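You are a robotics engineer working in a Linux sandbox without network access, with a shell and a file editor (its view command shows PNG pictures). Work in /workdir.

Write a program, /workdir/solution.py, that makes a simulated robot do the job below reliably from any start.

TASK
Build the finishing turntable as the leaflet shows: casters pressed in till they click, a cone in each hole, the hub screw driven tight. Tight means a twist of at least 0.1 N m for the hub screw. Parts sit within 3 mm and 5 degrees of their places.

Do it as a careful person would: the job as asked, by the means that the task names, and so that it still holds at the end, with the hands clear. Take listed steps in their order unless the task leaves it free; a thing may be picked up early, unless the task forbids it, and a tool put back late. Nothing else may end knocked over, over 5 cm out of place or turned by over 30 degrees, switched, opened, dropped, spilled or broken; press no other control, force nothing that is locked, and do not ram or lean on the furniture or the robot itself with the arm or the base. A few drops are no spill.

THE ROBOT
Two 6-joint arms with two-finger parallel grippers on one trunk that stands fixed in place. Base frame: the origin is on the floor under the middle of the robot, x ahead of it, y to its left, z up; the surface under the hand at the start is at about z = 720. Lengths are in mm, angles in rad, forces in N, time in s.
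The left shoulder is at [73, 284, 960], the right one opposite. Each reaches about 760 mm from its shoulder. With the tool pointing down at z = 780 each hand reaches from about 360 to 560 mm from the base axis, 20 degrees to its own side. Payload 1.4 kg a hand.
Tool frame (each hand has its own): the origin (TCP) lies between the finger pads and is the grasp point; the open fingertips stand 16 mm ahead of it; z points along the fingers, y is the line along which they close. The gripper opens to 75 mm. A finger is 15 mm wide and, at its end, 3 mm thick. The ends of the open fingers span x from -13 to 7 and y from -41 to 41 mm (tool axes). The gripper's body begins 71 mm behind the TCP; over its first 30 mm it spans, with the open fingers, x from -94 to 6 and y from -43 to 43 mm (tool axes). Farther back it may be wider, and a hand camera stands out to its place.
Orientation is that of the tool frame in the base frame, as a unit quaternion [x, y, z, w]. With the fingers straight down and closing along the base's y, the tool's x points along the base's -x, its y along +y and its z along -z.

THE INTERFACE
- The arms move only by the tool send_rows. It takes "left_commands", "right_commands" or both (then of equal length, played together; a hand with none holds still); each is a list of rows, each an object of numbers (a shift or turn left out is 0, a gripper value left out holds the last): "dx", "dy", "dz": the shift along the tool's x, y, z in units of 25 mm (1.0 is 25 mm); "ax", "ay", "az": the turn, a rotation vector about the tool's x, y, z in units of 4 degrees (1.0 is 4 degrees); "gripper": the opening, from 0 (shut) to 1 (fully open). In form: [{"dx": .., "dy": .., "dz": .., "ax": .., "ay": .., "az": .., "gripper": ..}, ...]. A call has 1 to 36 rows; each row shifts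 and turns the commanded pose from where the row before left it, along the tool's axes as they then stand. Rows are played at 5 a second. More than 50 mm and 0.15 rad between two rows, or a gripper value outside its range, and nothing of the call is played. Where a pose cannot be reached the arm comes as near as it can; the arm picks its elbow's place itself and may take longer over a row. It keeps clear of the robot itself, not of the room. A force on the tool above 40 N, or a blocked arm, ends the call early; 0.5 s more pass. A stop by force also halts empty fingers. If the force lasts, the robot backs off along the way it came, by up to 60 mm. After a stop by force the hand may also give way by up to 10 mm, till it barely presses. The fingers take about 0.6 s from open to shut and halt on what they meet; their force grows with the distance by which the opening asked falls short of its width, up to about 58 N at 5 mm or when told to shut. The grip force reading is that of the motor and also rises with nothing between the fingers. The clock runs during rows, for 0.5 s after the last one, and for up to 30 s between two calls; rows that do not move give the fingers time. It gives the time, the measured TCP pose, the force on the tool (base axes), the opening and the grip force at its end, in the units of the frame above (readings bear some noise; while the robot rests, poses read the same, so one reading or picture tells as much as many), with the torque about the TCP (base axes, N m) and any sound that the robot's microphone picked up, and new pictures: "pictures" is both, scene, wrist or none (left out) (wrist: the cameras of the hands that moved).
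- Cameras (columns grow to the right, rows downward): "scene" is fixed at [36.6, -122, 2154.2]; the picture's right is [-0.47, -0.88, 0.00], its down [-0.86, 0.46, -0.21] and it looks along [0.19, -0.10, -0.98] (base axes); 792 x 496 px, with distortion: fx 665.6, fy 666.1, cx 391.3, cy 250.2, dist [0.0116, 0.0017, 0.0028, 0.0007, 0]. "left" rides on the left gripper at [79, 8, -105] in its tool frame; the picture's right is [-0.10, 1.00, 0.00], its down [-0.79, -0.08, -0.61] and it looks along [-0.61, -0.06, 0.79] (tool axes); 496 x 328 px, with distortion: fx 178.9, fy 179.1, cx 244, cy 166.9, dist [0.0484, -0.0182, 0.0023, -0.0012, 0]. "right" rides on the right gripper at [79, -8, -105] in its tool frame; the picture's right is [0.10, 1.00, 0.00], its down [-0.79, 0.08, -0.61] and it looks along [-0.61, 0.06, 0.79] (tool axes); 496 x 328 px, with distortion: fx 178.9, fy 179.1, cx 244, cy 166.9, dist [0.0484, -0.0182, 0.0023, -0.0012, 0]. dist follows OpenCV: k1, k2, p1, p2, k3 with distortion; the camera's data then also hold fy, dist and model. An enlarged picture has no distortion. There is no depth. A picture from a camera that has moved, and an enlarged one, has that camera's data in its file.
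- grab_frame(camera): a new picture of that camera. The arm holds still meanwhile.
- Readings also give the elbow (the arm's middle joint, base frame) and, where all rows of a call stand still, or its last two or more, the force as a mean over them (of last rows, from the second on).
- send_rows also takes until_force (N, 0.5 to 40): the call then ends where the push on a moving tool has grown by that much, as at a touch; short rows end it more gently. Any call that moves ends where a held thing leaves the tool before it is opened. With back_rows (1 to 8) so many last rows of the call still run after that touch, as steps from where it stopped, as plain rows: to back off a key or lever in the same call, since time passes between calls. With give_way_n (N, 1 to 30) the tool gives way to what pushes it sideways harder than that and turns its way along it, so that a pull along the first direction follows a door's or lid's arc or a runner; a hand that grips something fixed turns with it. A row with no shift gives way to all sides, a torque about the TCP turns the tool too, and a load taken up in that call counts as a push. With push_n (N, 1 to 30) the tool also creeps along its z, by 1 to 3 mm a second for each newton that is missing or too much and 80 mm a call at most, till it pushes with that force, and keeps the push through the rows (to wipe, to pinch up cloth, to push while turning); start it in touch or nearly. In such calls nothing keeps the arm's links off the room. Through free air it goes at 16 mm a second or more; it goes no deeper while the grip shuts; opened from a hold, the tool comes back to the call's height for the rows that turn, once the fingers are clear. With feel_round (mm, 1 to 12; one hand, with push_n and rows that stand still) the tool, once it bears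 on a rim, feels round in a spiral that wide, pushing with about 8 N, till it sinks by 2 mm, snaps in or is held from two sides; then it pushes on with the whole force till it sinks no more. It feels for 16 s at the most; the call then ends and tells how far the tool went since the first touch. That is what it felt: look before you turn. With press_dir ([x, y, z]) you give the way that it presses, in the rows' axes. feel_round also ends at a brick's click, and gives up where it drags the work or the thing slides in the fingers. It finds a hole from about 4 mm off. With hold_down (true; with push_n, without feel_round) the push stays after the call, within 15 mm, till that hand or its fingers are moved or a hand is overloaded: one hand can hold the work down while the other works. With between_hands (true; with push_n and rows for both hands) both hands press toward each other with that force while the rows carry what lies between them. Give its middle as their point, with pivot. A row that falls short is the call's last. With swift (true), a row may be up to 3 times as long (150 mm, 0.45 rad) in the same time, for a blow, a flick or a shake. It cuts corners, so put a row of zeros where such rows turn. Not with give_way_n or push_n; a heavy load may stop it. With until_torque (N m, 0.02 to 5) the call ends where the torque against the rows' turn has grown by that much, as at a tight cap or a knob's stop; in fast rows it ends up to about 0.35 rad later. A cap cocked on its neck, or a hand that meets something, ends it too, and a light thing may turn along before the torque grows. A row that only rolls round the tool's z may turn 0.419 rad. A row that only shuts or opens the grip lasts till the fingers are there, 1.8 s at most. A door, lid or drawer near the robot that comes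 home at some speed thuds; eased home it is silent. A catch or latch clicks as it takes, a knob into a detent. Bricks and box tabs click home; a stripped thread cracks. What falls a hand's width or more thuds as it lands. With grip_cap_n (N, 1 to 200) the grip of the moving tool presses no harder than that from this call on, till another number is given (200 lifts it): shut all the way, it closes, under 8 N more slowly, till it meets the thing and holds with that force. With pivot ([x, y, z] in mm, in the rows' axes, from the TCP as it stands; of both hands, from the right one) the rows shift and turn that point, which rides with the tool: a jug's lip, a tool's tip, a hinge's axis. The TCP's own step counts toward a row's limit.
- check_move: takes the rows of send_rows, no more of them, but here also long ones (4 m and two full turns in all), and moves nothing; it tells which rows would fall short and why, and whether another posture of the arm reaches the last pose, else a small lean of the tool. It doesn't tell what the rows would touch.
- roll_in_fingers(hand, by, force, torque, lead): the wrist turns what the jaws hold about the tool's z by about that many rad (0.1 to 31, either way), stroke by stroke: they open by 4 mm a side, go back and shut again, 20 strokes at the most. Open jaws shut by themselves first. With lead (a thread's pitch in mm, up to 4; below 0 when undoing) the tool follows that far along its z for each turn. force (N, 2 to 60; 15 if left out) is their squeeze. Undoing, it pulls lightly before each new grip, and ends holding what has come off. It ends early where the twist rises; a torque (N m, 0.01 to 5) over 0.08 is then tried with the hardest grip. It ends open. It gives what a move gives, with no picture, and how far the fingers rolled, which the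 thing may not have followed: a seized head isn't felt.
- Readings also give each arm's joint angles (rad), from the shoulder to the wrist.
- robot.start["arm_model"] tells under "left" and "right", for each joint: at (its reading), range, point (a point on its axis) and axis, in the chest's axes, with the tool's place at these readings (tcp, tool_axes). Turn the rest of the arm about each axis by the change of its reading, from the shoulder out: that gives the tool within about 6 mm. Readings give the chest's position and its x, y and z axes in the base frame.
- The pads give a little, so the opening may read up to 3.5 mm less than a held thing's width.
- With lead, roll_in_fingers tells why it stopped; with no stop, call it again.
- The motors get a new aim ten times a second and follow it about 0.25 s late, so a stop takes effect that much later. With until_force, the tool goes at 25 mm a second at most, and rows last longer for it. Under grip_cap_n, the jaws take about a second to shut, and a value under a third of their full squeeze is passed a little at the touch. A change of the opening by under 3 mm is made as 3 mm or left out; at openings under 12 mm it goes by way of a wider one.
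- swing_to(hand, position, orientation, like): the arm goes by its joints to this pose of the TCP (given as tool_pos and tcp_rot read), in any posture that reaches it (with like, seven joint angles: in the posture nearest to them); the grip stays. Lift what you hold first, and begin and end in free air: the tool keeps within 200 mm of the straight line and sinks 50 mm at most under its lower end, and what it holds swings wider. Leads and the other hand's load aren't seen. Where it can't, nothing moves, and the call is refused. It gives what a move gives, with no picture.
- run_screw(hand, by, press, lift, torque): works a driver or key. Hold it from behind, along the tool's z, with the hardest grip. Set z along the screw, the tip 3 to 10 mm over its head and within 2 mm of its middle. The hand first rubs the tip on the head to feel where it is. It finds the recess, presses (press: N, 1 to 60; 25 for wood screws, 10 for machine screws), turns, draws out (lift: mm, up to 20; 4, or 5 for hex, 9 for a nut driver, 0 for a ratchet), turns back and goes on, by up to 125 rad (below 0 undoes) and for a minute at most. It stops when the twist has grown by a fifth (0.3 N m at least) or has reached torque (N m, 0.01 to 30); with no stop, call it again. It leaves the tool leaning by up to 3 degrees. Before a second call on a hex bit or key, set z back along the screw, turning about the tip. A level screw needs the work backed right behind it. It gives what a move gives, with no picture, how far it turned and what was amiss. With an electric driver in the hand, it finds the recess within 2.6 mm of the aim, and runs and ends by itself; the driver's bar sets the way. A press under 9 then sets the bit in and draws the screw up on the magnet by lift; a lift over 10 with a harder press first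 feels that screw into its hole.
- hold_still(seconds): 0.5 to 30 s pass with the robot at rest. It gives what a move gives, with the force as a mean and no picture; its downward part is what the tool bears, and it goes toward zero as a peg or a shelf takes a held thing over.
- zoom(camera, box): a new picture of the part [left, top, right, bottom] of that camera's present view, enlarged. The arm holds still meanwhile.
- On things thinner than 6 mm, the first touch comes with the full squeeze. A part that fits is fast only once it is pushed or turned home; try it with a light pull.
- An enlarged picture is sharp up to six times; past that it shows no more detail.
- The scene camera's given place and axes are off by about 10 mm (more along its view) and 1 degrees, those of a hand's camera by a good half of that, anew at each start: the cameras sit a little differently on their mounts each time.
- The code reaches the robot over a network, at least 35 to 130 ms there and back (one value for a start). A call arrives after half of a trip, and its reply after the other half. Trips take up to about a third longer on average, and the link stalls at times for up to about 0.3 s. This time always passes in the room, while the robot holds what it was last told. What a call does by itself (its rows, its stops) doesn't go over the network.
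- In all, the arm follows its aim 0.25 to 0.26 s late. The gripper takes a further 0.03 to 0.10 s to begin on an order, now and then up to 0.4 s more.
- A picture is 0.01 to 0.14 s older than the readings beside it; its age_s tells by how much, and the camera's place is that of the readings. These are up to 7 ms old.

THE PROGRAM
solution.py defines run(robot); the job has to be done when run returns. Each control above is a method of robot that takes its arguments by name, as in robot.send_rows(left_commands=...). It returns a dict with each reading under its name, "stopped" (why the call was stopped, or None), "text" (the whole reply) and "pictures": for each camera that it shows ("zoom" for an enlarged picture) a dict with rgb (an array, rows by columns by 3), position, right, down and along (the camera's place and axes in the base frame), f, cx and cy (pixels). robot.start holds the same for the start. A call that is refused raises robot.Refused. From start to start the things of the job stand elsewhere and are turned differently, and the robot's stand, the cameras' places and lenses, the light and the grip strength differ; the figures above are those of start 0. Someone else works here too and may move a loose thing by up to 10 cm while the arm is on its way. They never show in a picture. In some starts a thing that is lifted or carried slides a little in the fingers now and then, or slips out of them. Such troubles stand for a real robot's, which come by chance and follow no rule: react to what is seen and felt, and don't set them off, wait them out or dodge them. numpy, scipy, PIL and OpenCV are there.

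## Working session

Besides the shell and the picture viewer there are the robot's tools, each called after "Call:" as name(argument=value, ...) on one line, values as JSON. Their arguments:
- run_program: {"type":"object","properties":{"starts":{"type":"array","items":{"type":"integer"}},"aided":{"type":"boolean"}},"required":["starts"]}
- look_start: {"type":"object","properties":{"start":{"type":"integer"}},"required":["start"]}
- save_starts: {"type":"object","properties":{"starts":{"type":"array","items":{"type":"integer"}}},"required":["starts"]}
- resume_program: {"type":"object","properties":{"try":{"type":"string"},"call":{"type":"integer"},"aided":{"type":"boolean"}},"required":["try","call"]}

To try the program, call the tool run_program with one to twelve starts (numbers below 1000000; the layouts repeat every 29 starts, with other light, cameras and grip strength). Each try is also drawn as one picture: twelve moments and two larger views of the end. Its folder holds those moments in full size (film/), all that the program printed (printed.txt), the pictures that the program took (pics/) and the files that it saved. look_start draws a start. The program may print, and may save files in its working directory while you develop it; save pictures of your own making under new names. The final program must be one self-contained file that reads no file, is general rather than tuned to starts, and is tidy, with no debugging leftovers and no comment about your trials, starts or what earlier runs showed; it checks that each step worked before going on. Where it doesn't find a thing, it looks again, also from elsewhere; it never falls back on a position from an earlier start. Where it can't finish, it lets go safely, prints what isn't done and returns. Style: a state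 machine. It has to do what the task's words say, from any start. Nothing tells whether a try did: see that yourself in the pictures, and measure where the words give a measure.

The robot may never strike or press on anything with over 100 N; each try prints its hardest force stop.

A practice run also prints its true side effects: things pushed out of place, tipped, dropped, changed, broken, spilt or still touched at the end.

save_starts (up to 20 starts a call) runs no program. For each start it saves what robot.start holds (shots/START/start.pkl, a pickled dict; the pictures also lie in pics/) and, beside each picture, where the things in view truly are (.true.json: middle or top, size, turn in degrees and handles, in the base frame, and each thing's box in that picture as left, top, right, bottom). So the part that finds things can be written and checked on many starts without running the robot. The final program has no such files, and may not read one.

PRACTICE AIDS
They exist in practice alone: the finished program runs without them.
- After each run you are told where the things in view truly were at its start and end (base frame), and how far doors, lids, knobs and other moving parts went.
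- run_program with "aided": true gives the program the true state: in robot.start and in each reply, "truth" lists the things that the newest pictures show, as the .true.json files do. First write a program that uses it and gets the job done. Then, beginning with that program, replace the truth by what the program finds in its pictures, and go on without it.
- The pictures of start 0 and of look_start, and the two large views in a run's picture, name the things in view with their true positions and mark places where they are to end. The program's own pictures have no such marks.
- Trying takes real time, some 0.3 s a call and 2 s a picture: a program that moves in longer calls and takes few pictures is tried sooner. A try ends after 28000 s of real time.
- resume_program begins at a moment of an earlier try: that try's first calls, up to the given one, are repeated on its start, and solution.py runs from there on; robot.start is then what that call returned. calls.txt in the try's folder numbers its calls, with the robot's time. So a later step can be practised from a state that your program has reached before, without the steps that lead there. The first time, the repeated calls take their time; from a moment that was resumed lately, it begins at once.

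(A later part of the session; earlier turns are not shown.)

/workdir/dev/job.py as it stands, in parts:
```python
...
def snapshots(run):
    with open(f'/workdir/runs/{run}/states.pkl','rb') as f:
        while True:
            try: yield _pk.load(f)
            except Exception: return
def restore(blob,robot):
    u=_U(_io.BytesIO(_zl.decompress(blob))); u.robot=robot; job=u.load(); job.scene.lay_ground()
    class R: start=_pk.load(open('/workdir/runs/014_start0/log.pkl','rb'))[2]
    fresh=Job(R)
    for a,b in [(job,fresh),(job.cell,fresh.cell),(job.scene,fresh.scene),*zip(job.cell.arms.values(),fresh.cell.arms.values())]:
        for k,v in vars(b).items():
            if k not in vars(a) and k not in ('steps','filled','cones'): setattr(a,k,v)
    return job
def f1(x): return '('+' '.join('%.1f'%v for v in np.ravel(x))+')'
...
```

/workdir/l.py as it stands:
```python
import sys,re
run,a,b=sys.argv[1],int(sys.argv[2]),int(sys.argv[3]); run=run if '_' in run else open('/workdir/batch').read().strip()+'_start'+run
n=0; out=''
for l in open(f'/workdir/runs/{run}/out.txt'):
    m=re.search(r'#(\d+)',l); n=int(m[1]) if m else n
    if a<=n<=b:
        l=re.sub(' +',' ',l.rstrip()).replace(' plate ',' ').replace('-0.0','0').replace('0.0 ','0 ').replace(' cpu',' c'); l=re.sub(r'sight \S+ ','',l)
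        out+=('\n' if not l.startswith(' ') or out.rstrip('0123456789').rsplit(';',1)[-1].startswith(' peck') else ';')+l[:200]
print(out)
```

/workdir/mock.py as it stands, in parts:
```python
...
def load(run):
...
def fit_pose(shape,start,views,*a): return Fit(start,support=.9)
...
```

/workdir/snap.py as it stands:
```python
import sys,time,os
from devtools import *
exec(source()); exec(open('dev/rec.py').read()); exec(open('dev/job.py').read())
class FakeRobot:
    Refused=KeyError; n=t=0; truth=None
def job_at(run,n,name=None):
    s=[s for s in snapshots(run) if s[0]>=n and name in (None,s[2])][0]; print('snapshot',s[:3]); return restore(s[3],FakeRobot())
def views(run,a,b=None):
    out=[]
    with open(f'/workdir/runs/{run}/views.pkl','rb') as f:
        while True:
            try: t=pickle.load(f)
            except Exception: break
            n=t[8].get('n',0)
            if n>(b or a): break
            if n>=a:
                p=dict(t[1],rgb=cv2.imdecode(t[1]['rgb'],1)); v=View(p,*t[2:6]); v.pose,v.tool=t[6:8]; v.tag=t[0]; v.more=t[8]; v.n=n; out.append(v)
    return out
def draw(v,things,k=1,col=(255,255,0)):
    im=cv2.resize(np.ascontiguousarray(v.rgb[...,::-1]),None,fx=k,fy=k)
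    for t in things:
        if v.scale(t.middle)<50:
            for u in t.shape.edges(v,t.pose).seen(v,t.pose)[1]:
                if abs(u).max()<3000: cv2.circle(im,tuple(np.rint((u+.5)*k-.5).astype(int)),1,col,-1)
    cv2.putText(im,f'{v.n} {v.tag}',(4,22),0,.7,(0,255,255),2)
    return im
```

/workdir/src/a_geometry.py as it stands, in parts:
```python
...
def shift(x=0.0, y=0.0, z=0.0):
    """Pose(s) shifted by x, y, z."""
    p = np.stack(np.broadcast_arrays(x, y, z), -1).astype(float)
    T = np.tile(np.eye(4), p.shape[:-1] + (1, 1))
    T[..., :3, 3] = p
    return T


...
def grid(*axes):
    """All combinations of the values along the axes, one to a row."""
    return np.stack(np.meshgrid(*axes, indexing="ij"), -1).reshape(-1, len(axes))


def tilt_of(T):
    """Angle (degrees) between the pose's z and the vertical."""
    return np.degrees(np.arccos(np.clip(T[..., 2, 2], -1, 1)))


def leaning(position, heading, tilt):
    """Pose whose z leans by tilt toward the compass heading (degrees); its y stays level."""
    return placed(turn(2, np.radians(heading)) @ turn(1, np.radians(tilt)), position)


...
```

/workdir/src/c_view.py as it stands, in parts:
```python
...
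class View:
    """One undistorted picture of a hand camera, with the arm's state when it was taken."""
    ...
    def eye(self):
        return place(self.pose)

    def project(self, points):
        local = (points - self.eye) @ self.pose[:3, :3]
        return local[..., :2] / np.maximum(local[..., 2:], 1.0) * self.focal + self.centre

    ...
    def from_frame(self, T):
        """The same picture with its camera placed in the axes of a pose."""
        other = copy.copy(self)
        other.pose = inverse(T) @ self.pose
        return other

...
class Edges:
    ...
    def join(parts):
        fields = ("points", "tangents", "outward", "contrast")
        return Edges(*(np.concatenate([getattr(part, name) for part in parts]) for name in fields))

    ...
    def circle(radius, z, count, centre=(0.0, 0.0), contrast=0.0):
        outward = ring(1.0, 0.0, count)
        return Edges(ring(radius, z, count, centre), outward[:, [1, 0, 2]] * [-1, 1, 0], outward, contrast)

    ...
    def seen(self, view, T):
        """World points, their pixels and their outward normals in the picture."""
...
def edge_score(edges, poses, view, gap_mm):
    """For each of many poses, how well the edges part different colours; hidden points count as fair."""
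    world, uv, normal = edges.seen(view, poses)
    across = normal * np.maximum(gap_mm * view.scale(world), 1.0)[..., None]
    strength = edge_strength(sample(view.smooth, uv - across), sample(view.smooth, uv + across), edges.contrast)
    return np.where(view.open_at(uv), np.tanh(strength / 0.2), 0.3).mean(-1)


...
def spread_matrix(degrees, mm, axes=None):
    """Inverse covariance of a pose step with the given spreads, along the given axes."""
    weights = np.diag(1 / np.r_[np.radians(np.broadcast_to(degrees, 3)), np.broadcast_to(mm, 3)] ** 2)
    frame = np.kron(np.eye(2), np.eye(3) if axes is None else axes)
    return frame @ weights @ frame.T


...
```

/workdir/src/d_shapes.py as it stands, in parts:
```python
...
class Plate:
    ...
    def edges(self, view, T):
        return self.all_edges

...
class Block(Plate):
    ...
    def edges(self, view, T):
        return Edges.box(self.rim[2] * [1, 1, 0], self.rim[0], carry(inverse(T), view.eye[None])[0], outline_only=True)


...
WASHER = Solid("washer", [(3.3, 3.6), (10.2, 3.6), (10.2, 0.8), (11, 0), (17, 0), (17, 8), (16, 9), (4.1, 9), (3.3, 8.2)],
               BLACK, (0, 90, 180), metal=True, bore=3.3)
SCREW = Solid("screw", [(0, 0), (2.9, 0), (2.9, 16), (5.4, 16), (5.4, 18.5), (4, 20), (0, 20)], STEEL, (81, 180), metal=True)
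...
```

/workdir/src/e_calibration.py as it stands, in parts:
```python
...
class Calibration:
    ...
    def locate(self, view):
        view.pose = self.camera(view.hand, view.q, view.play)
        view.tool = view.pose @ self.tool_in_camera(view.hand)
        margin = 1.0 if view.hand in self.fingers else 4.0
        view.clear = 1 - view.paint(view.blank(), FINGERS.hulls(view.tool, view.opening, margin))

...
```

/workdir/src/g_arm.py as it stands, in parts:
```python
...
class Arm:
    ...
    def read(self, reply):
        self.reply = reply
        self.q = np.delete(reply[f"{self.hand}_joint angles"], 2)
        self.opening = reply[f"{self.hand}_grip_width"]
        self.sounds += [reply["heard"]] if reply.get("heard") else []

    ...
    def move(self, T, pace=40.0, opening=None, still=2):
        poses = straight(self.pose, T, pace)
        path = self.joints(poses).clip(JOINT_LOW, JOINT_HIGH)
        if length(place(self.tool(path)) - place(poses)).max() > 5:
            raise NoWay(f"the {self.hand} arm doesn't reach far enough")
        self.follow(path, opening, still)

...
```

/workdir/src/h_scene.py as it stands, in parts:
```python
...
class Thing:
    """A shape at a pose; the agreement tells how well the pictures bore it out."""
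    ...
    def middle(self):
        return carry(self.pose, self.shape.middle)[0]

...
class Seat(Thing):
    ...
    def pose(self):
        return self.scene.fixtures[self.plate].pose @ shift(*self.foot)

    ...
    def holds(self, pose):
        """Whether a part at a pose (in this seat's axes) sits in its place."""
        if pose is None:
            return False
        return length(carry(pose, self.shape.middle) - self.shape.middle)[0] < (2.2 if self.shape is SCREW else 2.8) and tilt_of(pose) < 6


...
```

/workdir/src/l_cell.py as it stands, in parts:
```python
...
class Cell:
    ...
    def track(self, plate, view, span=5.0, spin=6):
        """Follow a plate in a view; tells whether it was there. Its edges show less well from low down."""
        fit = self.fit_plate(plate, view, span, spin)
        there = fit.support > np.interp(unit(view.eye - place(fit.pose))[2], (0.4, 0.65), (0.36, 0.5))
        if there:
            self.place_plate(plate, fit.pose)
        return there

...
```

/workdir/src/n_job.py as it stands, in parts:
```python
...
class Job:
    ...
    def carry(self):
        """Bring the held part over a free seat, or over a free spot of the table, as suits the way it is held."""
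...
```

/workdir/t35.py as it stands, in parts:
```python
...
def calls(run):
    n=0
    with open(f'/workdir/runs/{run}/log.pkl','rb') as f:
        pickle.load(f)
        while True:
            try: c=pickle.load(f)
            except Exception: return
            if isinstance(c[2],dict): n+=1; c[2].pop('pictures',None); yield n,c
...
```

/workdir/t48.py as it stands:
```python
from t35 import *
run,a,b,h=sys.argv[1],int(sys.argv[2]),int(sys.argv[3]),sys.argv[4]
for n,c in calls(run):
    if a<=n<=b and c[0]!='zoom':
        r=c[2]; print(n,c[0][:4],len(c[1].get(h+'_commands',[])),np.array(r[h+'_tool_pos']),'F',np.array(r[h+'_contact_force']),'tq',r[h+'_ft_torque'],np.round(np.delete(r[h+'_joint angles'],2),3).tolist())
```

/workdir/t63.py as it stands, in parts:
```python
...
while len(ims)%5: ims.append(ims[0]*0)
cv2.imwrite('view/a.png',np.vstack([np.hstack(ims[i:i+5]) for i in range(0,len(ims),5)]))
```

```bash
cd /workdir; cat > t65.py <<'E'
exec(open('snap.py').read())
import glob
# collect the screw/washer CHECK views (in the seat's axes)
out=[]
for d in sorted(glob.glob('runs/0[23][0-9]_start*')):
    run=d[5:]
    if run<'028' or not os.path.exists(d+'/states.pkl'): continue
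    try: S=list(snapshots(run))
    except Exception: continue
    for s,nx in zip(S,S[1:]):
        if s[2]!='CHECK' or nx[2]=='RECOVER': continue
        try: job=restore(s[3],FakeRobot())
        except Exception as e: continue
        seat=job.unchecked
        if seat.shape not in (SCREW,WASHER): continue
        vs=views(run,s[0]+1,nx[0])
        if len(vs)!=4: continue
        V=[]
        for wide,v in (vs[:2],vs[2:]):
            job.cell.calibration.locate(wide); job.cell.calibration.locate(v)
            job.cell.track(seat.plate,wide,8,12); w=v.from_frame(seat.pose); V.append((w.rgb,w.focal,w.centre,w.pose,w.clear))
        out.append((run,s[0],seat.shape.name,V))
pickle.dump(out,open('checks.pkl','wb')); print([(o[0],o[1],o[2]) for o in out])
E
python t65.py; sed -n 1,179p src/f_plates.py
```

```text
[('029_start1', 4065, 'washer'), ('029_start1', 4424, 'washer'), ('029_start1', 5191, 'screw'), ('030_start10', 848, 'washer'), ('030_start11', 919, 'washer'), ('030_start11', 998, 'screw'), ('030_start6', 801, 'washer'), ('030_start6', 865, 'screw'), ('031_start12', 1089, 'washer'), ('031_start12', 1486, 'screw'), ('031_start15', 710, 'washer'), ('031_start15', 780, 'screw'), ('031_start17', 762, 'washer'), ('031_start17', 840, 'screw'), ('031_start22', 936, 'washer'), ('031_start22', 981, 'screw'), ('031_start3', 765, 'washer'), ('031_start3', 1097, 'screw'), ('031_start4', 1125, 'washer'), ('031_start4', 1214, 'screw'), ('033_start1', 745, 'washer'), ('033_start1', 951, 'washer'), ('033_start1', 1027, 'screw'), ('033_start14', 818, 'washer'), ('033_start14', 868, 'screw'), ('033_start14', 1140, 'screw'), ('033_start16', 895, 'washer'), ('033_start16', 958, 'screw'), ('033_start18', 768, 'washer'), ('033_start18', 821, 'screw'), ('033_start20', 736, 'washer'),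 ('033_start20', 835, 'screw'), ('033_start23', 689, 'washer'), ('033_start23', 742, 'screw'), ('033_start24', 789, 'washer'), ('033_start24', 840, 'screw'), ('033_start26', 885, 'washer'), ('033_start26', 948, 'screw'), ('033_start27', 780, 'washer'), ('033_start27', 829, 'screw'), ('033_start28', 863, 'washer'), ('033_start28', 911, 'screw'), ('033_start4', 701, 'washer'), ('033_start4', 796, 'screw')]
# ---------------------------------------------------------------- finding the wooden plates

def find_holes(view, height):
    """Dark round spots in wood, as rows of x, y and radius on a level plane."""
    red = view.smooth[..., 0]
    size = int(np.clip(26 * view.scale(view.at_height(view.size / 2, height)), 25, 121)) | 1
    around = cv2.morphologyEx(red, cv2.MORPH_CLOSE, np.ones((size, size), np.uint8))
    dark = ((red < 0.66 * around) & (around > 50) & (view.clear > 0)).astype(np.uint8)
    holes = []
    for contour in cv2.findContours(dark, cv2.RETR_LIST, cv2.CHAIN_APPROX_NONE)[0]:
        if not 8 <= len(contour) <= 4 * size:
            continue
        rim = view.at_height(contour[:, 0], height)[:, :2]
        middle = (rim.min(0) + rim.max(0)) / 2
        radii = length(rim - middle)
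        radius = radii.mean() + 0.5 / view.scale(np.r_[middle, height])
        if 2.5 < radius < 11.5 and radii.std() < 0.22 * radius:
            holes.append(np.r_[middle, radius])
    return np.array(holes).reshape(-1, 3)


def match_holes(plate, holes, least):
    """Ways to lay a plate's hole pattern on found holes: (pattern indices, found holes, heading, middle)."""
    found = holes[abs(holes[:, 2] / plate.hole_radius - 1) < 0.3]
    if not least <= len(found) <= 40:
        return []
    spots, pattern = found[:, 0] + 1j * found[:, 1], plate.holes[:, 0] + 1j * plate.holes[:, 1]
    i, j = np.triu_indices(len(spots), 1)
    a, b = np.nonzero(~np.eye(len(pattern), dtype=bool))
    factor = (spots[j] - spots[i])[:, None] / (pattern[b] - pattern[a])
    middle = spots[i][:, None] - factor * pattern[a]
    fits = abs(abs(factor) - 1) < 0.14
    factor, middle = factor[fits], middle[fits]
    gaps = abs((middle[:, None] + factor[:, None] * pattern)[..., None] - spots)
    near = gaps.min(2) < 7.0
    matches = []
    for k in np.argsort(-(near * (1 - gaps.min(2) / 30)).sum(1)):
        if near[k].sum() < least or len(matches) == 3:
            break
        if all(abs(middle[k] - other[3]) > 20 for other in matches):
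            matches.append((np.nonzero(near[k])[0], found[gaps[k].argmin(1)[near[k]]], np.angle(factor[k]), middle[k]))
    return matches


def find_plate(plate, view, holes, height, spread=(4.0, 15.0)):
    """The best fit of a plate whose underside is at about the given height, or None."""
    best = None
    prior = spread_matrix((spread[0], spread[0], 60), (100, 100, spread[1]))
    for indices, found, heading, middle in match_holes(plate, holes, 4):
        pixels = view.project(np.c_[found[:, :2], np.full(len(found), height + plate.thickness)])
        level = T = leaning([middle.real, middle.imag, height], np.degrees(heading), 0)
        points = np.array([plate.hole(index) for index in indices])
        for _ in range(4):
            gap = (pixels - view.project(carry(T, points))).ravel()
            J = np.array([(view.project(carry(nudged(T, 1e-4 * e), points)) - pixels).ravel() + gap
                          for e in np.eye(6)]).T / 1e-4
            T = nudged(T, np.linalg.solve(J.T @ J + prior, J.T @ gap + prior @ step_between(T, level)))
        square = len(plate.half) == 2 and plate.half[0] == plate.half[1]
        for angle in (0, 60, 120) if square else (0,):
            start = T @ turn(2, np.radians(angle))
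            fit = fit_pose(plate, start, [view], prior, (2.5, 1.5, 1.0), level @ turn(2, np.radians(angle)))
            if fit.in_sight > 0.45 and fit.support > 0.55 and (best is None or fit.support > best.support):
                best = fit
    return best


LEVEL = spread_matrix((0.05, 0.05, 30), (30, 30, 0.1))


def find_outline(plate, views, ignored):
    """A plate's best fit among the likeliest places on the table, told by its outline.
    The ignored cells of the coarse raster speak neither for nor against it."""
    (seen, bare), (_, wood) = (from_above(views, TABLE + plate.thickness, colour) for colour in (BARE, WOOD))
    wooden = np.where((seen > 0.05) & ~ignored, wood - bare, 0).astype(np.float32)
    span, headings = COARSE.cell * np.arange(-34, 35), range(0, 180, 5)
    matches, fits, points = [], [], COARSE.points(TABLE)
    for heading in headings:
        depth = plate.distance(carry(turn(2, -np.radians(heading)), grid(span, span, plate.middle[:, 2]))).reshape(len(span), -1)
        inside, around = depth < -2, (depth > 4) & (depth < 20)
        matches.append(cv2.filter2D(wooden, -1, (inside / inside.sum() - around / around.sum()).astype(np.float32)))
    match, best_heading = np.max(matches, 0), np.argmax(matches, 0)
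    for _ in range(3):
        cell = np.unravel_index(match.argmax(), match.shape)
        starts = leaning(np.tile(points[cell], (2, 1)), headings[best_heading[cell]] + np.array([0, 180]), 0)
        fits += [fit_pose(plate, start, views, LEVEL, (8.0, 4.0, 2.0, 1.2)) for start in starts]
        match[length(points - points[cell]) < plate.extent] = -2
        if max(fit.support for fit in fits) > 0.45:
            break
    return max(fits, key=lambda fit: fit.support)


def likely_poses(shape, view, pose, span, spin, steps=4):
    """Distinct level poses, the likeliest first, that lie up to so many steps, a span (mm) and a spin (degrees) from a pose."""
    across = np.linspace(-span, span, 2 * steps + 1)
    gap = max(0.6 * span / steps, 1.5)
    x, y, angle = grid(across, across, np.linspace(-spin, spin, 2 * int(spin / (1.3 * gap)) + 1)).T
    poses, edges = shift(x, y) @ pose @ turn(2, np.radians(angle)), shape.edges(view, pose)
    merit = np.concatenate([edge_score(edges, some, view, gap) for some in np.array_split(poses, len(poses) // 1000 + 1)])
    merit -= 0.01 * ((x ** 2 + y ** 2) / span ** 2 + (angle / max(spin, 1)) ** 2)
    while merit.max() > -1:
        best = merit.argmax()
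        yield poses[best]
        merit[(np.hypot(x - x[best], y - y[best]) < 4 * gap) & (abs(angle - angle[best]) < 3 * gap)] = -1


def cone_votes(view, poses):
    """How yellow (-1 to 1; 0 if hidden) a view is where cones would stand at these poses."""
    uv = view.project(carry(poses, np.r_[ring(9, 15, 8), ring(6, 24, 6), ring(2, 33, 3)]))
    return (view.open_at(uv) * (2 * sample(view.colours()[..., YELLOW].copy(), uv) - 1)).mean(-1)


def turn_platter(view, T, filled):
    """The platter's pose, turned to suit the cones and empty holes that a view shows;
    filled tells in which holes cones are expected."""
    angles = np.arange(0, 360, 1.5)
    turned = T @ turn(2, np.radians(angles))
    poses = turned @ shift(*PLATTER.hole(0))
    cones = cone_votes(view, poses @ shift(z=-8))
    holes = edge_score(Edges.circle(PLATTER.hole_radius, 0, 16, contrast=1), poses, view.without_yellow(), 1.3) - 0.3
    away = np.minimum(angles, 360 - angles)
    merit = -0.15 * np.minimum(away / 15, 1) - 0.15 * np.minimum(away / 60, 1.5)
    for k, full in enumerate(filled):
        merit += np.roll(np.maximum(cones * (1 if full else 0.6), holes * (0.6 if full else 1)), -k * len(angles) // 6)
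    return turned[merit.argmax()]


def find_driver(views):
    """The poses of the driver's block and of the driver standing in it, or None."""
    bars = []
    for view in views:
        maps = view.colours()
        beside_green = cv2.dilate((maps[..., GREEN] > 0.7).astype(np.uint8), disc(view.focal / 18))
        rows, columns = np.nonzero(maps[..., RED] * beside_green * view.clear)
        if len(rows) > 3:
            bars.append((view, view.at_height([np.median(columns), np.median(rows)], DRIVER.REST + DRIVER.BAR[:, 2].mean())))
    if not bars:
        return None
    views, bar = [view for view, _ in bars], np.median([point for _, point in bars], axis=0)
    across = np.arange(-45, 46, 3.0)
    spots = grid(bar[0] + across, bar[1] + across, [TABLE], range(0, 180, 10))
    poses = leaning(spots[:, :3], spots[:, 3], 0)
    scores = np.zeros(len(poses))
    for heading in range(0, 180, 10):
        some = spots[:, 3] == heading
        scores[some] = sum(edge_score(BLOCK.edges(view, placed(poses[some][0], bar * [1, 1, 0] + [0, 0, TABLE])), poses[some], view, 3.0)
                           for view in views)
    block = fit_pose(BLOCK, poses[scores.argmax()], views, LEVEL, (5.0, 3.0, 1.5, 1.0))
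    away = place(block.pose) - bar
    start = leaning([*place(block.pose)[:2], DRIVER.REST], np.degrees(np.arctan2(away[1], away[0])), 0)
    driver = fit_pose(DRIVER, start, views, spread_matrix((0.5, 0.5, 10), 0.5))
    return (block.pose, driver.pose) if block.support > 0.35 else None


def pin(view, shape, pose, others, span=7.0):
    """Shift a view's camera by up to a span (mm) so that it shows a shape at its pose; other things help to find it."""
    across = np.linspace(-span, span, 21)
    moves = shift(*(grid(across, across, [0]) @ view.pose[:3, :3].T).T)
    scores = sum(edge_score(thing.edges(view, T), moves @ T, view, span / 9) for thing, T in [(shape, pose), *others])
    view.pose = inverse(moves[scores.argmax()]) @ view.pose
    fit = fit_pose(shape, pose, [view], spread_matrix(1, (2, 2, 0.3), view.pose[:3, :3]), (2.0, 1.2, 0.8, 0.6))
    view.pose = shift(*(carry(pose, shape.middle) - carry(fit.pose, shape.middle))[0]) @ view.pose
    return fit.support


def find_bit(views, guess, span):
    """The pose of the driver's bit, up to a span (mm) off the guess, and how well the views bear it out."""
    lines = []
    for view in views:
        sight = unit((place(guess) - view.eye) * [1, 1, 0])
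        poses = np.array([nudged(guess, np.r_[sight * np.radians(lean), np.cross([0, 0, offset], sight)])
                          for offset, lean in grid(np.arange(-span, span, 0.4), np.arange(-4, 4.1, 0.4))])
        start = poses[edge_score(SHAFT.edges(view, guess), poses, view, 0.6).argmax()]
        lines.append(fit_pose(SHAFT, start, [view], spread_matrix(1, (3, 3, 0.1)), (1.5, 1, 0.6)))
    information = spread_matrix(4, (10, 10, 0.01)) + sum(line.information for line in lines)
    pose = nudged(guess, np.linalg.solve(information, sum(line.information @ step_between(guess, line.pose) for line in lines)))
    poses = pose @ shift(z=np.arange(-span, span, 0.4))
    pose = poses[sum(edge_score(BIT.edges(view, pose), poses, view, 0.8) for view in views).argmax()]
    pose = fit_pose(BIT, pose, views, spread_matrix(0.01, (0.01, 0.01, 2)), (1.5, 1, 0.6)).pose
    return pose, min(line.support for line in lines)
```

```bash
cd /workdir; cat > t66.py <<'E'
exec(open('snap.py').read())
C=pickle.load(open('checks.pkl','rb'))
job=job_at('033_start20',843)
def mk(t):
    v=View(dict(rgb=t[0],f=t[1],cx=t[2][0],cy=t[2][1]),'left',None,0,0); v.pose,v.clear=t[3],t[4]; return v
def find(self,views):
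    prior, reaches = spread_matrix(4, 3), (4.0, 2.5, 1.5, 1.0, 0.6)
    fit = fit_pose(self, np.eye(4), views, prior, reaches); first=fit.support
    if fit.support < 0.55:
        x,y,lift, heading, tilt = grid([-1.5,0,1.5],[-1.5,0,1.5],np.arange(0, 6.1, 1.5), np.arange(0, 360, 30), np.arange(5, 26, 5)).T
        poses = leaning(np.c_[x,y, lift + self.buried], heading, tilt) @ shift(z=-self.buried)
        scores = sum(edge_score(self.edges(view, np.eye(4)), poses, view, 0.7) for view in views)
        askew = max((fit_pose(self, start, views, prior, reaches[2:]) for start in poses[np.argsort(-scores)[:6]]), key=lambda fit: fit.support)
        fit = askew if askew.support > fit.support + 0.05 else fit
    return fit,first
ims=[]
for run,n,name,V in C:
    if name!=sys.argv[1]: continue
    seat=job.screw if name=='screw' else job.washer
    vs=[mk(t) for t in V]; t0=time.time()
    old=seat.find(vs)
    fit,first=find(seat,vs)
    off=carry(fit.pose,seat.shape.middle)[0]-seat.shape.middle[0]
    print(run,n,'first %.2f'%first,'new %.2f'%fit.support,f1(off),'t%.0f'%tilt_of(fit.pose),seat.holds(fit.pose),'| old',seat.holds(old),'%.1fs'%(time.time()-t0))
    if first<.55:
        for v in vs:
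            v.n=n; v.tag=run; im=draw(v,[Thing(seat,fit.pose)] ,1) if 0 else None
            im=np.ascontiguousarray(v.rgb[...,::-1])
            for u in seat.edges(v,fit.pose).seen(v,fit.pose)[1]: cv2.circle(im,tuple(np.rint(u).astype(int)),1,(255,255,0),-1)
            c=v.project(seat.shape.middle[0]).astype(int).clip(110,v.size-110); ims.append(cv2.resize(im[c[1]-110:c[1]+110,c[0]-110:c[0]+110],(300,300)))
while len(ims)%6: ims.append(ims[0]*0)
cv2.imwrite('view/a.png',np.vstack([np.hstack(ims[i:i+6]) for i in range(0,len(ims),6)]))
E
python t66.py screw
```

```text
snapshot (843, 1499.0, 'CHOOSE')
029_start1 5191 first 0.58 new 0.58 (0.1 -0.7 0.5) t0 True | old True 0.1s
030_start11 998 first 0.55 new 0.55 (-0.0 -0.2 0.4) t1 True | old True 0.1s
030_start6 865 first 0.38 new 0.61 (0.0 -1.8 3.5) t25 False | old False 0.4s
031_start12 1486 first 0.56 new 0.56 (0.4 0.8 0.8) t1 True | old True 0.1s
031_start15 780 first 0.65 new 0.65 (-0.1 -0.9 0.2) t1 True | old True 0.1s
031_start17 840 first 0.63 new 0.63 (0.0 -0.4 0.3) t1 True | old True 0.1s
031_start22 981 first 0.66 new 0.66 (-0.6 0.0 -0.0) t0 True | old True 0.1s
031_start3 1097 first 0.66 new 0.66 (-0.0 0.7 -0.3) t2 True | old True 0.1s
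031_start4 1214 first 0.65 new 0.65 (0.3 -0.7 0.2) t1 True | old True 0.1s
033_start1 1027 first 0.61 new 0.61 (-1.1 0.1 -0.2) t1 True | old True 0.1s
033_start14 868 first 0.12 new 0.18 (1.4 1.5 4.0) t17 False | old False 0.4s
033_start14 1140 first 0.65 new 0.65 (0.3 -0.6 0.0) t1 True | old True 0.1s
033_start16 958 first 0.64 new 0.64 (-0.1 0.2 0.3) t1 True | old True 0.1s
033_start18 821 first 0.57 new 0.57 (0.8 -0.1 0.1) t2 True | old True 0.1s
033_start20 835 first 0.35 new 0.65 (1.1 -2.2 2.9) t20 False | old True 0.4s
033_start23 742 first 0.57 new 0.57 (0.9 0.2 0.2) t0 True | old True 0.0s
033_start24 840 first 0.64 new 0.64 (0.2 0.6 0.2) t1 True | old True 0.0s
033_start26 948 first 0.28 new 0.70 (-1.5 2.3 3.5) t21 False | old False 0.3s
033_start27 829 first 0.62 new 0.62 (0.8 0.2 0.1) t1 True | old True 0.0s
033_start28 911 first 0.67 new 0.67 (-0.5 0.7 0.5) t0 True | old True 0.0s
033_start4 796 first 0.66 new 0.66 (1.1 -0.6 0.2) t0 True | old True 0.0s
```

View /workdir/view/a.png

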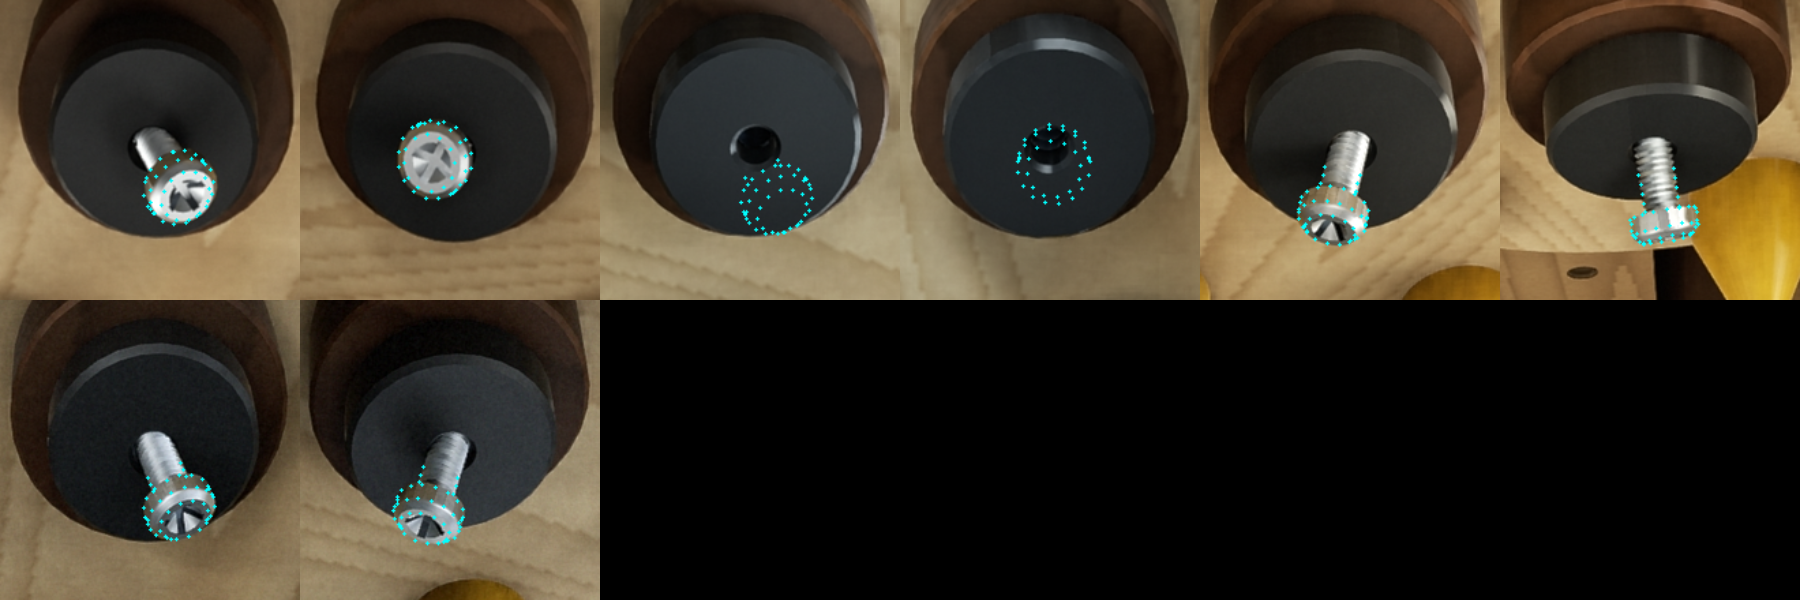

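```bash
cd /workdir; cat > t67.py <<'E'
exec(open('snap.py').read())
from t35 import calls
import glob
for d in sorted(glob.glob('runs/03[0-9]_start*')):
    run=d[5:]
    try: S=list(snapshots(run))
    except Exception: continue
    C=None
    for s,nx in zip(S,S[1:]):
        if s[2]!='INSERT': continue
        job=restore(s[3],FakeRobot())
        if job.move.seat.shape is not SCREW: continue
        C=C or dict(calls(run)); out=[]; last=None
        for n in range(s[0]-14,nx[0]+1):
            if n in C:
                for t in C[n][2].get('truth') or []:
                    if t['name']=='hub screw' and t!=last: last=t; out.append('%d:t%s z%.0f'%(n-s[0],t['tilt'],t['foot_top_z'][0]))
        a=job.arm
        print(run,s[0],nx[0]-s[0],a.hand,'lean %.0f'%np.degrees(np.arctan2(a.held.pose[0,2],-a.held.pose[2,2])),' '.join(out[:14]))
E
python t67.py
```

```text
030_start11 985 13 left lean -60 
030_start6 852 13 left lean -55 
031_start12 1141 75 left lean -45 
031_start12 1221 12 left lean -50 
031_start12 1236 73 left lean -53 
031_start12 1356 71 right lean 43 
031_start12 1433 53 right lean 31 
031_start15 754 26 right lean 35 
031_start17 812 28 right lean 36 
031_start22 959 22 right lean -59 
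031_start3 830 116 left lean 39 
031_start3 953 85 left lean 38 
031_start3 1045 52 left lean 30 
031_start4 1179 35 right lean 35 
033_start1 978 49 left lean 40 
033_start14 849 19 left lean 40 
033_start14 953 118 right lean 38 
033_start14 1101 33 left lean 46 
033_start16 929 20 right lean 40 
033_start18 800 21 right lean 40 
033_start20 810 25 left lean 39 
033_start23 718 24 left lean 39 
033_start24 818 22 right lean -45 
033_start26 913 35 left lean 49 
033_start27 805 24 left lean -55 
033_start28 891 20 right lean 39 
033_start4 759 26 right lean 39 
```

```bash
cd /workdir; python t48.py 033_start14 853 869 left | cut -c1-150; echo; python t48.py 033_start20 823 836 left | cut -c1-150; echo; python t48.py 033_start23 730 742 left | cut -c1-150; python l.py 14 255 280 | cut -c1-200
```

```text
853 send 3 [445.9  37.6 826.1] F [ 0.2 -0.9 -0.2] tq [0.01, 0.05, 0.02] [0.297, 1.08, 1.086, 1.129, 0.873, 1.176]
854 send 3 [447.1  37.6 825.8] F [ 1.5 -0.8  2. ] tq [-0.01, 0.02, 0.01] [0.297, 1.08, 1.084, 1.124, 0.876, 1.176]
855 send 9 [445.8  37.8 823.5] F [-4.5  1.6  4. ] tq [0.07, 0.0, -0.01] [0.295, 1.091, 1.082, 1.129, 0.866, 1.176]
858 send 5 [448.8  37.2 829.3] F [ 2.4 -1.7 -2.2] tq [-0.01, 0.01, 0.03] [0.293, 1.084, 1.07, 1.136, 0.864, 1.175]
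860 send 3 [452.2  35.6 828.4] F [ 2.5 -0.5 -2.1] tq [0.05, 0.05, -0.01] [0.293, 1.086, 1.07, 1.114, 0.859, 1.175]
861 send 3 [452.1  34.7 830.3] F [ 3.4 -0.9 -0.6] tq [0.05, -0.01, 0.01] [0.293, 1.084, 1.07, 1.115, 0.85, 1.175]
862 send 3 [453.   34.7 833. ] F [ 5.3 -1.4 -0.6] tq [0.06, 0.04, 0.0] [0.293, 1.075, 1.075, 1.112, 0.852, 1.175]
863 send 9 [448.   35.4 819.1] F [-1.3  0.1  0.4] tq [0.07, 0.0, -0.02] [0.295, 1.101, 1.084, 1.101, 0.85, 1.175]
864 swin 0 [448.   34.8 820.6] F [ 0.7 -1.5 -0.7] tq [0.0, -0.01, -0.04] [0.297, 1.1, 1.084, 1.103, 0.85, 1.175]
865 send 5 [449.6  36.4 815.5] F [-0.8 -1.9  4.3] tq [0.11, -0.08, 0.02] [0.295, 1.103, 1.086, 1.089, 0.867, 1.173]
866 swin 0 [449.8  35.2 818. ] F [ 0.9 -0.8  2.2] tq [0.13, -0.12, 0.04] [0.297, 1.1, 1.086, 1.091, 0.859, 1.175]
867 send 3 [449.5  35.2 818.7] F [ 1.3  0.  -0.3] tq [-0.02, 0.03, -0.01] [0.297, 1.1, 1.086, 1.093, 0.855, 1.175]
868 send 6 [448.6  36.9 848.1] F [ 0.   0.2 -1.8] tq [-0.01, 0.01, 0.05] [0.293, 1.045, 1.068, 1.169, 0.857, 1.173]
869 send 23 [451.    9.2 888.3] F [ 5.2 -3.3 -0.4] tq [0.0, 0.09, 0.02] [0.627, 0.731, 1.189, 0.885, 1.623, 0.339]

824 send 6 [535.4  28.6 828.8] F [-6.2 -0.4  0.3] tq [-0.05, -0.03, 0.04] [0.267, 1.143, 0.923, 0.974, 0.911, 1.751]
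825 send 3 [535.9  28.4 829.7] F [-0.9  0.2 -0.1] tq [0.03, 0.06, 0.01] [0.267, 1.141, 0.923, 0.972, 0.909, 1.751]
826 send 3 [537.   27.4 830.2] F [-1.  -0.1  1. ] tq [0.05, 0.05, 0.01] [0.267, 1.143, 0.923, 0.963, 0.904, 1.752]
827 send 3 [536.9  27.5 830.4] F [-0.8  0.3  0.9] tq [0.01, -0.01, 0.0] [0.267, 1.141, 0.923, 0.965, 0.904, 1.751]
828 send 3 [536.7  27.5 830. ] F [-2.   0.4 -0.1] tq [0.0, -0.02, 0.02] [0.267, 1.143, 0.923, 0.965, 0.904, 1.751]
829 send 3 [535.   28.3 829.8] F [-2.3  0.1  0. ] tq [0.04, -0.01, 0.03] [0.267, 1.143, 0.923, 0.977, 0.904, 1.751]
830 send 9 [531.4  29.1 814.2] F [-3.1  0.6  0.4] tq [0.03, 0.01, 0.04] [0.267, 1.173, 0.923, 0.974, 0.904, 1.751]
831 swin 0 [531.6  28.5 815.4] F [ 1.7  0.6 -0.5] tq [0.0, 0.01, 0.03] [0.269, 1.171, 0.922, 0.974, 0.904, 1.752]
832 send 5 [531.9  30.1 811.8] F [4.7 0.5 7. ] tq [-0.03, 0.01, 0.03] [0.269, 1.175, 0.923, 0.97, 0.918, 1.752]
833 swin 0 [531.7  28.6 814. ] F [1.4 0.  0.2] tq [0.04, -0.02, 0.0] [0.269, 1.171, 0.925, 0.969, 0.911, 1.752]
834 send 3 [531.7  28.6 814.2] F [ 1.5 -0.7 -0.1] tq [0.0, 0.03, -0.02] [0.269, 1.171, 0.925, 0.969, 0.911, 1.752]
835 send 6 [533.7  30.9 845.3] F [ 1.  -0.2 -1.7] tq [-0.05, -0.02, 0.06] [0.264, 1.119, 0.901, 1.035, 0.911, 1.749]
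836 send 30 [530.9   2.1 879.2] F [ 1.7 -1.2  0. ] tq [-0.01, 0.05, 0.06] [0.562, 0.946, 0.869, 0.852, 1.585, 0.068]

730 send 5 [ 417.9 -110.2  830.7] F [ 3.2 -1.1 -0.8] tq [0.04, 0.02, 0.0] [0.59, 1.176, 0.873, 1.011, 0.862, 1.641]
732 send 6 [ 430.1 -113.7  837.7] F [ 1.3 -2.  -0.2] tq [0.0, 0.05, 0.05] [0.585, 1.22, 0.756, 1.065, 0.871, 1.637]
733 send 3 [ 427.4 -112.4  837.3] F [-1.8  0.9 -0.7] tq [-0.02, 0.0, 0.03] [0.585, 1.218, 0.761, 1.079, 0.869, 1.637]
734 send 3 [ 429.3 -113.6  837.4] F [ 0.1 -0.9  0.1] tq [0.01, 0.05, 0.0] [0.585, 1.22, 0.757, 1.068, 0.871, 1.637]
735 send 3 [ 427.8 -112.4  837.3] F [-0.7  0.6  1.4] tq [-0.03, 0.01, 0.05] [0.585, 1.218, 0.759, 1.075, 0.871, 1.637]
736 send 3 [ 429.  -113.   836.7] F [-1.2  0.7  0.3] tq [-0.02, 0.03, -0.01] [0.585, 1.22, 0.759, 1.068, 0.871, 1.637]
737 send 9 [ 426.2 -111.5  820.5] F [0.7 0.  2.2] tq [0.07, 0.01, 0.0] [0.585, 1.251, 0.759, 1.061, 0.869, 1.637]
738 swin 0 [ 425.7 -112.   821.7] F [-1.2  0.8 -0.2] tq [0.0, -0.02, -0.02] [0.586, 1.248, 0.764, 1.061, 0.869, 1.637]
739 send 5 [ 426.4 -110.6  818.9] F [-0.1 -0.3  4.6] tq [-0.02, 0.07, -0.02] [0.586, 1.253, 0.756, 1.068, 0.885, 1.635]
740 swin 0 [ 426.4 -111.6  821.5] F [1.6 0.7 1.5] tq [0.03, 0.01, 0.03] [0.586, 1.248, 0.757, 1.066, 0.876, 1.637]
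741 send 3 [ 426.2 -112.1  822.4] F [ 3.5 -2.2 -0.2] tq [0.0, 0.04, 0.0] [0.586, 1.25, 0.754, 1.07, 0.876, 1.637]
742 send 6 [ 426.7 -109.2  850.3] F [-0.6 -0.9 -0.8] tq [-0.05, 0.01, 0.01] [0.583, 1.213, 0.712, 1.155, 0.88, 1.634]

#256 448s c146 CARRY caster 13; held 0.73 (-0.1 -0.1 11.0) lean -0.6 -0.2 h 16.5 w 20.3; plan 0s left cost 0.9 seat(437 -30 730) t0 slant 0/1 open 20.3; base 0.96 (-0.1 -0.5 -0.1 1.0) #260
#260 456s c147 INSERT caster 13; held 0.76 (-0.1 -0.1 11.0) lean -0.8 -0.3 h 16.4 w 20.3; base 0.95 (0.1 -0.1 0.1 -0.9) #263; steer 5 (-0.1 -0.9 -5.3) -> (1.0 -1.0 1.2) tilt 0.6 J3 0.95; peck depth 8.
 lowered 2.0 #269
#272 471s c147 CLICK caster 13
 base 0.96 (-0.1 -0.8 0 -0.1) #275
 steer 3 (1.0 -2.7 0.9) -> (0.2 -0.2 1.1) J3 0.93
```

```bash
cd /workdir; python t48.py 033_start14 277 290 left | cut -c1-150; python l.py 18 231 250 | cut -c1-200; python t48.py 033_start18 236 246 right | cut -c1-150; python - <<'E'
from t35 import calls
import glob
for d in sorted(glob.glob('runs/033_start*')):
  last=None; out=[]
  for n,c in calls(d[5:]):
    for t in c[2].get('truth') or []:
        if t['name']=='turntable base':
            k=(t['centre'][0],t['centre'][1],t['yaw'])
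            if last is None or max(abs(a-b) for a,b in zip(k,last))>2.5: out.append('%d:%d,%d,%d'%(n,*k)); last=k
  print(d[9:],' '.join(out))
E
```

```text
277 send 3 [445.6 -52.2 785.8] F [ 1.1 -0.6  0.9] tq [0.06, -0.01, 0.03] [0.641, 1.105, 0.927, 1.007, 1.52, 1.419]
278 send 3 [445.1 -52.1 785.9] F [ 2.8 -0.3  0.5] tq [-0.01, -0.01, -0.04] [0.642, 1.105, 0.927, 1.009, 1.52, 1.419]
279 send 3 [444.7 -50.4 784. ] F [ 0.5 -1.1  0.2] tq [-0.01, -0.02, 0.04] [0.642, 1.107, 0.93, 1.011, 1.527, 1.419]
280 send 7 [442.1 -49.  778.9] F [-4.7  3.1  2.1] tq [-0.03, -0.01, 0.0] [0.642, 1.115, 0.934, 1.011, 1.527, 1.419]
281 send 6 [441.4 -48.6 775.2] F [-1.5  2.2 11.3] tq [0.03, 0.02, -0.04] [0.642, 1.127, 0.922, 1.021, 1.529, 1.419]
282 send 4 [436.8 -42.3 773.6] F [-1.1  1.4  1. ] tq [0.03, 0.02, -0.04] [0.641, 1.129, 0.925, 1.047, 1.534, 1.419]
283 swin 0 [436.4 -41.6 774.5] F [-1.9  1.7 -0.1] tq [-0.04, -0.04, -0.02] [0.639, 1.126, 0.927, 1.049, 1.534, 1.419]
284 send 2 [436.5 -41.7 774.6] F [-2.2  2.7 -0.2] tq [-0.01, -0.02, 0.01] [0.639, 1.126, 0.927, 1.051, 1.534, 1.419]
285 swin 0 [436.9 -41.7 774.8] F [-0.4  0.6 -1. ] tq [-0.01, -0.02, 0.04] [0.639, 1.127, 0.925, 1.051, 1.534, 1.417]
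286 send 3 [432.5 -38.5 774.6] F [-1.3  0.8 -0.5] tq [0.01, 0.02, -0.03] [0.639, 1.126, 0.925, 1.072, 1.534, 1.417]
287 send 6 [435.  -36.1 834.9] F [-1.   0.  -0.5] tq [0.0, -0.03, 0.04] [0.634, 1.063, 0.806, 1.248, 1.534, 1.41]
288 send 0 [435.1 -36.1 835.1] F [-0.4  0.1 -0.5] tq [-0.02, -0.02, 0.03] [0.634, 1.063, 0.806, 1.25, 1.534, 1.408]
289 send 25 [ 294.9  368.  1059.6] F [ 2.  -0.4  2.7] tq [0.01, 0.06, 0.06] [-0.302, -0.178, 1.658, 1.353, 1.468, -0.284]
290 swin 0 [ 294.6  368.4 1058.9] F [ 1.9 -0.6  1.7] tq [0.0, 0.05, 0.02] [-0.304, -0.18, 1.662, 1.353, 1.466, -0.286]

#231 399s c113 CLICK caster 13; base 0.93 (0 0.1 0.8 0.3) #234; steer 2 (2.4 -0.7 -1.5) -> (0.3 0.9 -1.7) J3 0.98; HEARD snap #240
CLICK: the right arm was stopped: stopped in row 4 (right hand): the force on the tool passed its limit at 40 N (the readings are from after the stop); the commanded pose is now the measured one
#240 412s c113 RECOVER caster 13
#246 418s c113 CLICK caster 13
#246 418s c113 CHOOSE caster 12
#246 418s c113 EXAMINE caster 12; found 1s caster(677 -355 733)t0 a1.22 T(683 -348 732)t0
#249 426s c114 PLAN caster 12; plan 0s right cost 6.9 seat(500 -124 730) t0 slant 35/35 open 36.0
#249 426s c115 TAKE caster 12; reloc (-0.8 1.2 -1.3); reloc (-0.1 -2.0 0.1); steer 5 (-0.9 -0.3 -6.2) -> (-0.3 -0.3 1.8) J3 0.84; grip 20.5
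236 send 3 [451.6 -10.8 781.9] F [-1.4 -0.6  0.9] tq [0.01, 0.03, -0.03] [0.625, 1.072, 0.983, 0.948, 1.567, 0.101]
237 send 3 [451.6 -10.2 781.7] F [-2.1 -1.7  1.2] tq [-0.06, -0.02, 0.0] [0.625, 1.072, 0.983, 0.946, 1.564, 0.103]
238 send 7 [449.3 -11.4 773.6] F [-2.4 -2.4  1.4] tq [-0.01, -0.01, -0.01] [0.627, 1.091, 0.981, 0.944, 1.564, 0.103]
239 send 6 [448.7 -11.4 771.2] F [-0.4 -1.2 10.8] tq [0.02, 0.01, 0.02] [0.627, 1.096, 0.979, 0.944, 1.564, 0.103]
240 send 4 [451.  -18.2 769.1] F [1.4 1.1 0.6] tq [0.03, 0.06, -0.01] [0.621, 1.101, 0.977, 0.951, 1.587, 0.099]
241 send 0 [451.  -18.3 769.2] F [2.4 0.7 1.3] tq [-0.01, 0.03, -0.01] [0.621, 1.101, 0.977, 0.951, 1.587, 0.099]
242 swin 0 [451.3 -18.7 769.6] F [ 0.4 -0.4  0.2] tq [-0.01, 0.01, 0.02] [0.62, 1.1, 0.979, 0.951, 1.588, 0.099]
243 send 2 [451.4 -19.  769.7] F [ 0.1 -0.6  0. ] tq [0.02, 0.0, -0.02] [0.62, 1.1, 0.979, 0.951, 1.588, 0.099]
244 swin 0 [451.6 -18.9 769.9] F [1.5 0.  0.4] tq [0.01, 0.05, 0.01] [0.62, 1.1, 0.977, 0.951, 1.588, 0.099]
245 send 3 [454.9 -24.6 770.3] F [ 2.2 -0.1  0.2] tq [-0.07, -0.03, 0.05] [0.614, 1.098, 0.977, 0.955, 1.609, 0.096]
246 send 6 [457.  -25.6 829.4] F [ 0.   1.1 -2.1] tq [0.0, -0.01, 0.04] [0.607, 1.038, 0.855, 1.134, 1.602, 0.094]
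start1 1:438,-97,94
start14 1:447,30,-90 1224:435,44,-141 1225:429,49,176
start16 1:458,105,-84 1064:455,103,-84
start18 1:507,-53,-92 418:503,-52,-93
start20 1:532,23,95
start23 1:425,-114,-88
start24 1:496,-34,-159
start26 1:496,93,94
start27 1:474,10,-89 188:472,7,-90
start28 1:467,-68,-91
start4 1:539,-131,88 430:536,-132,88
start5 1:495,94,-74
```

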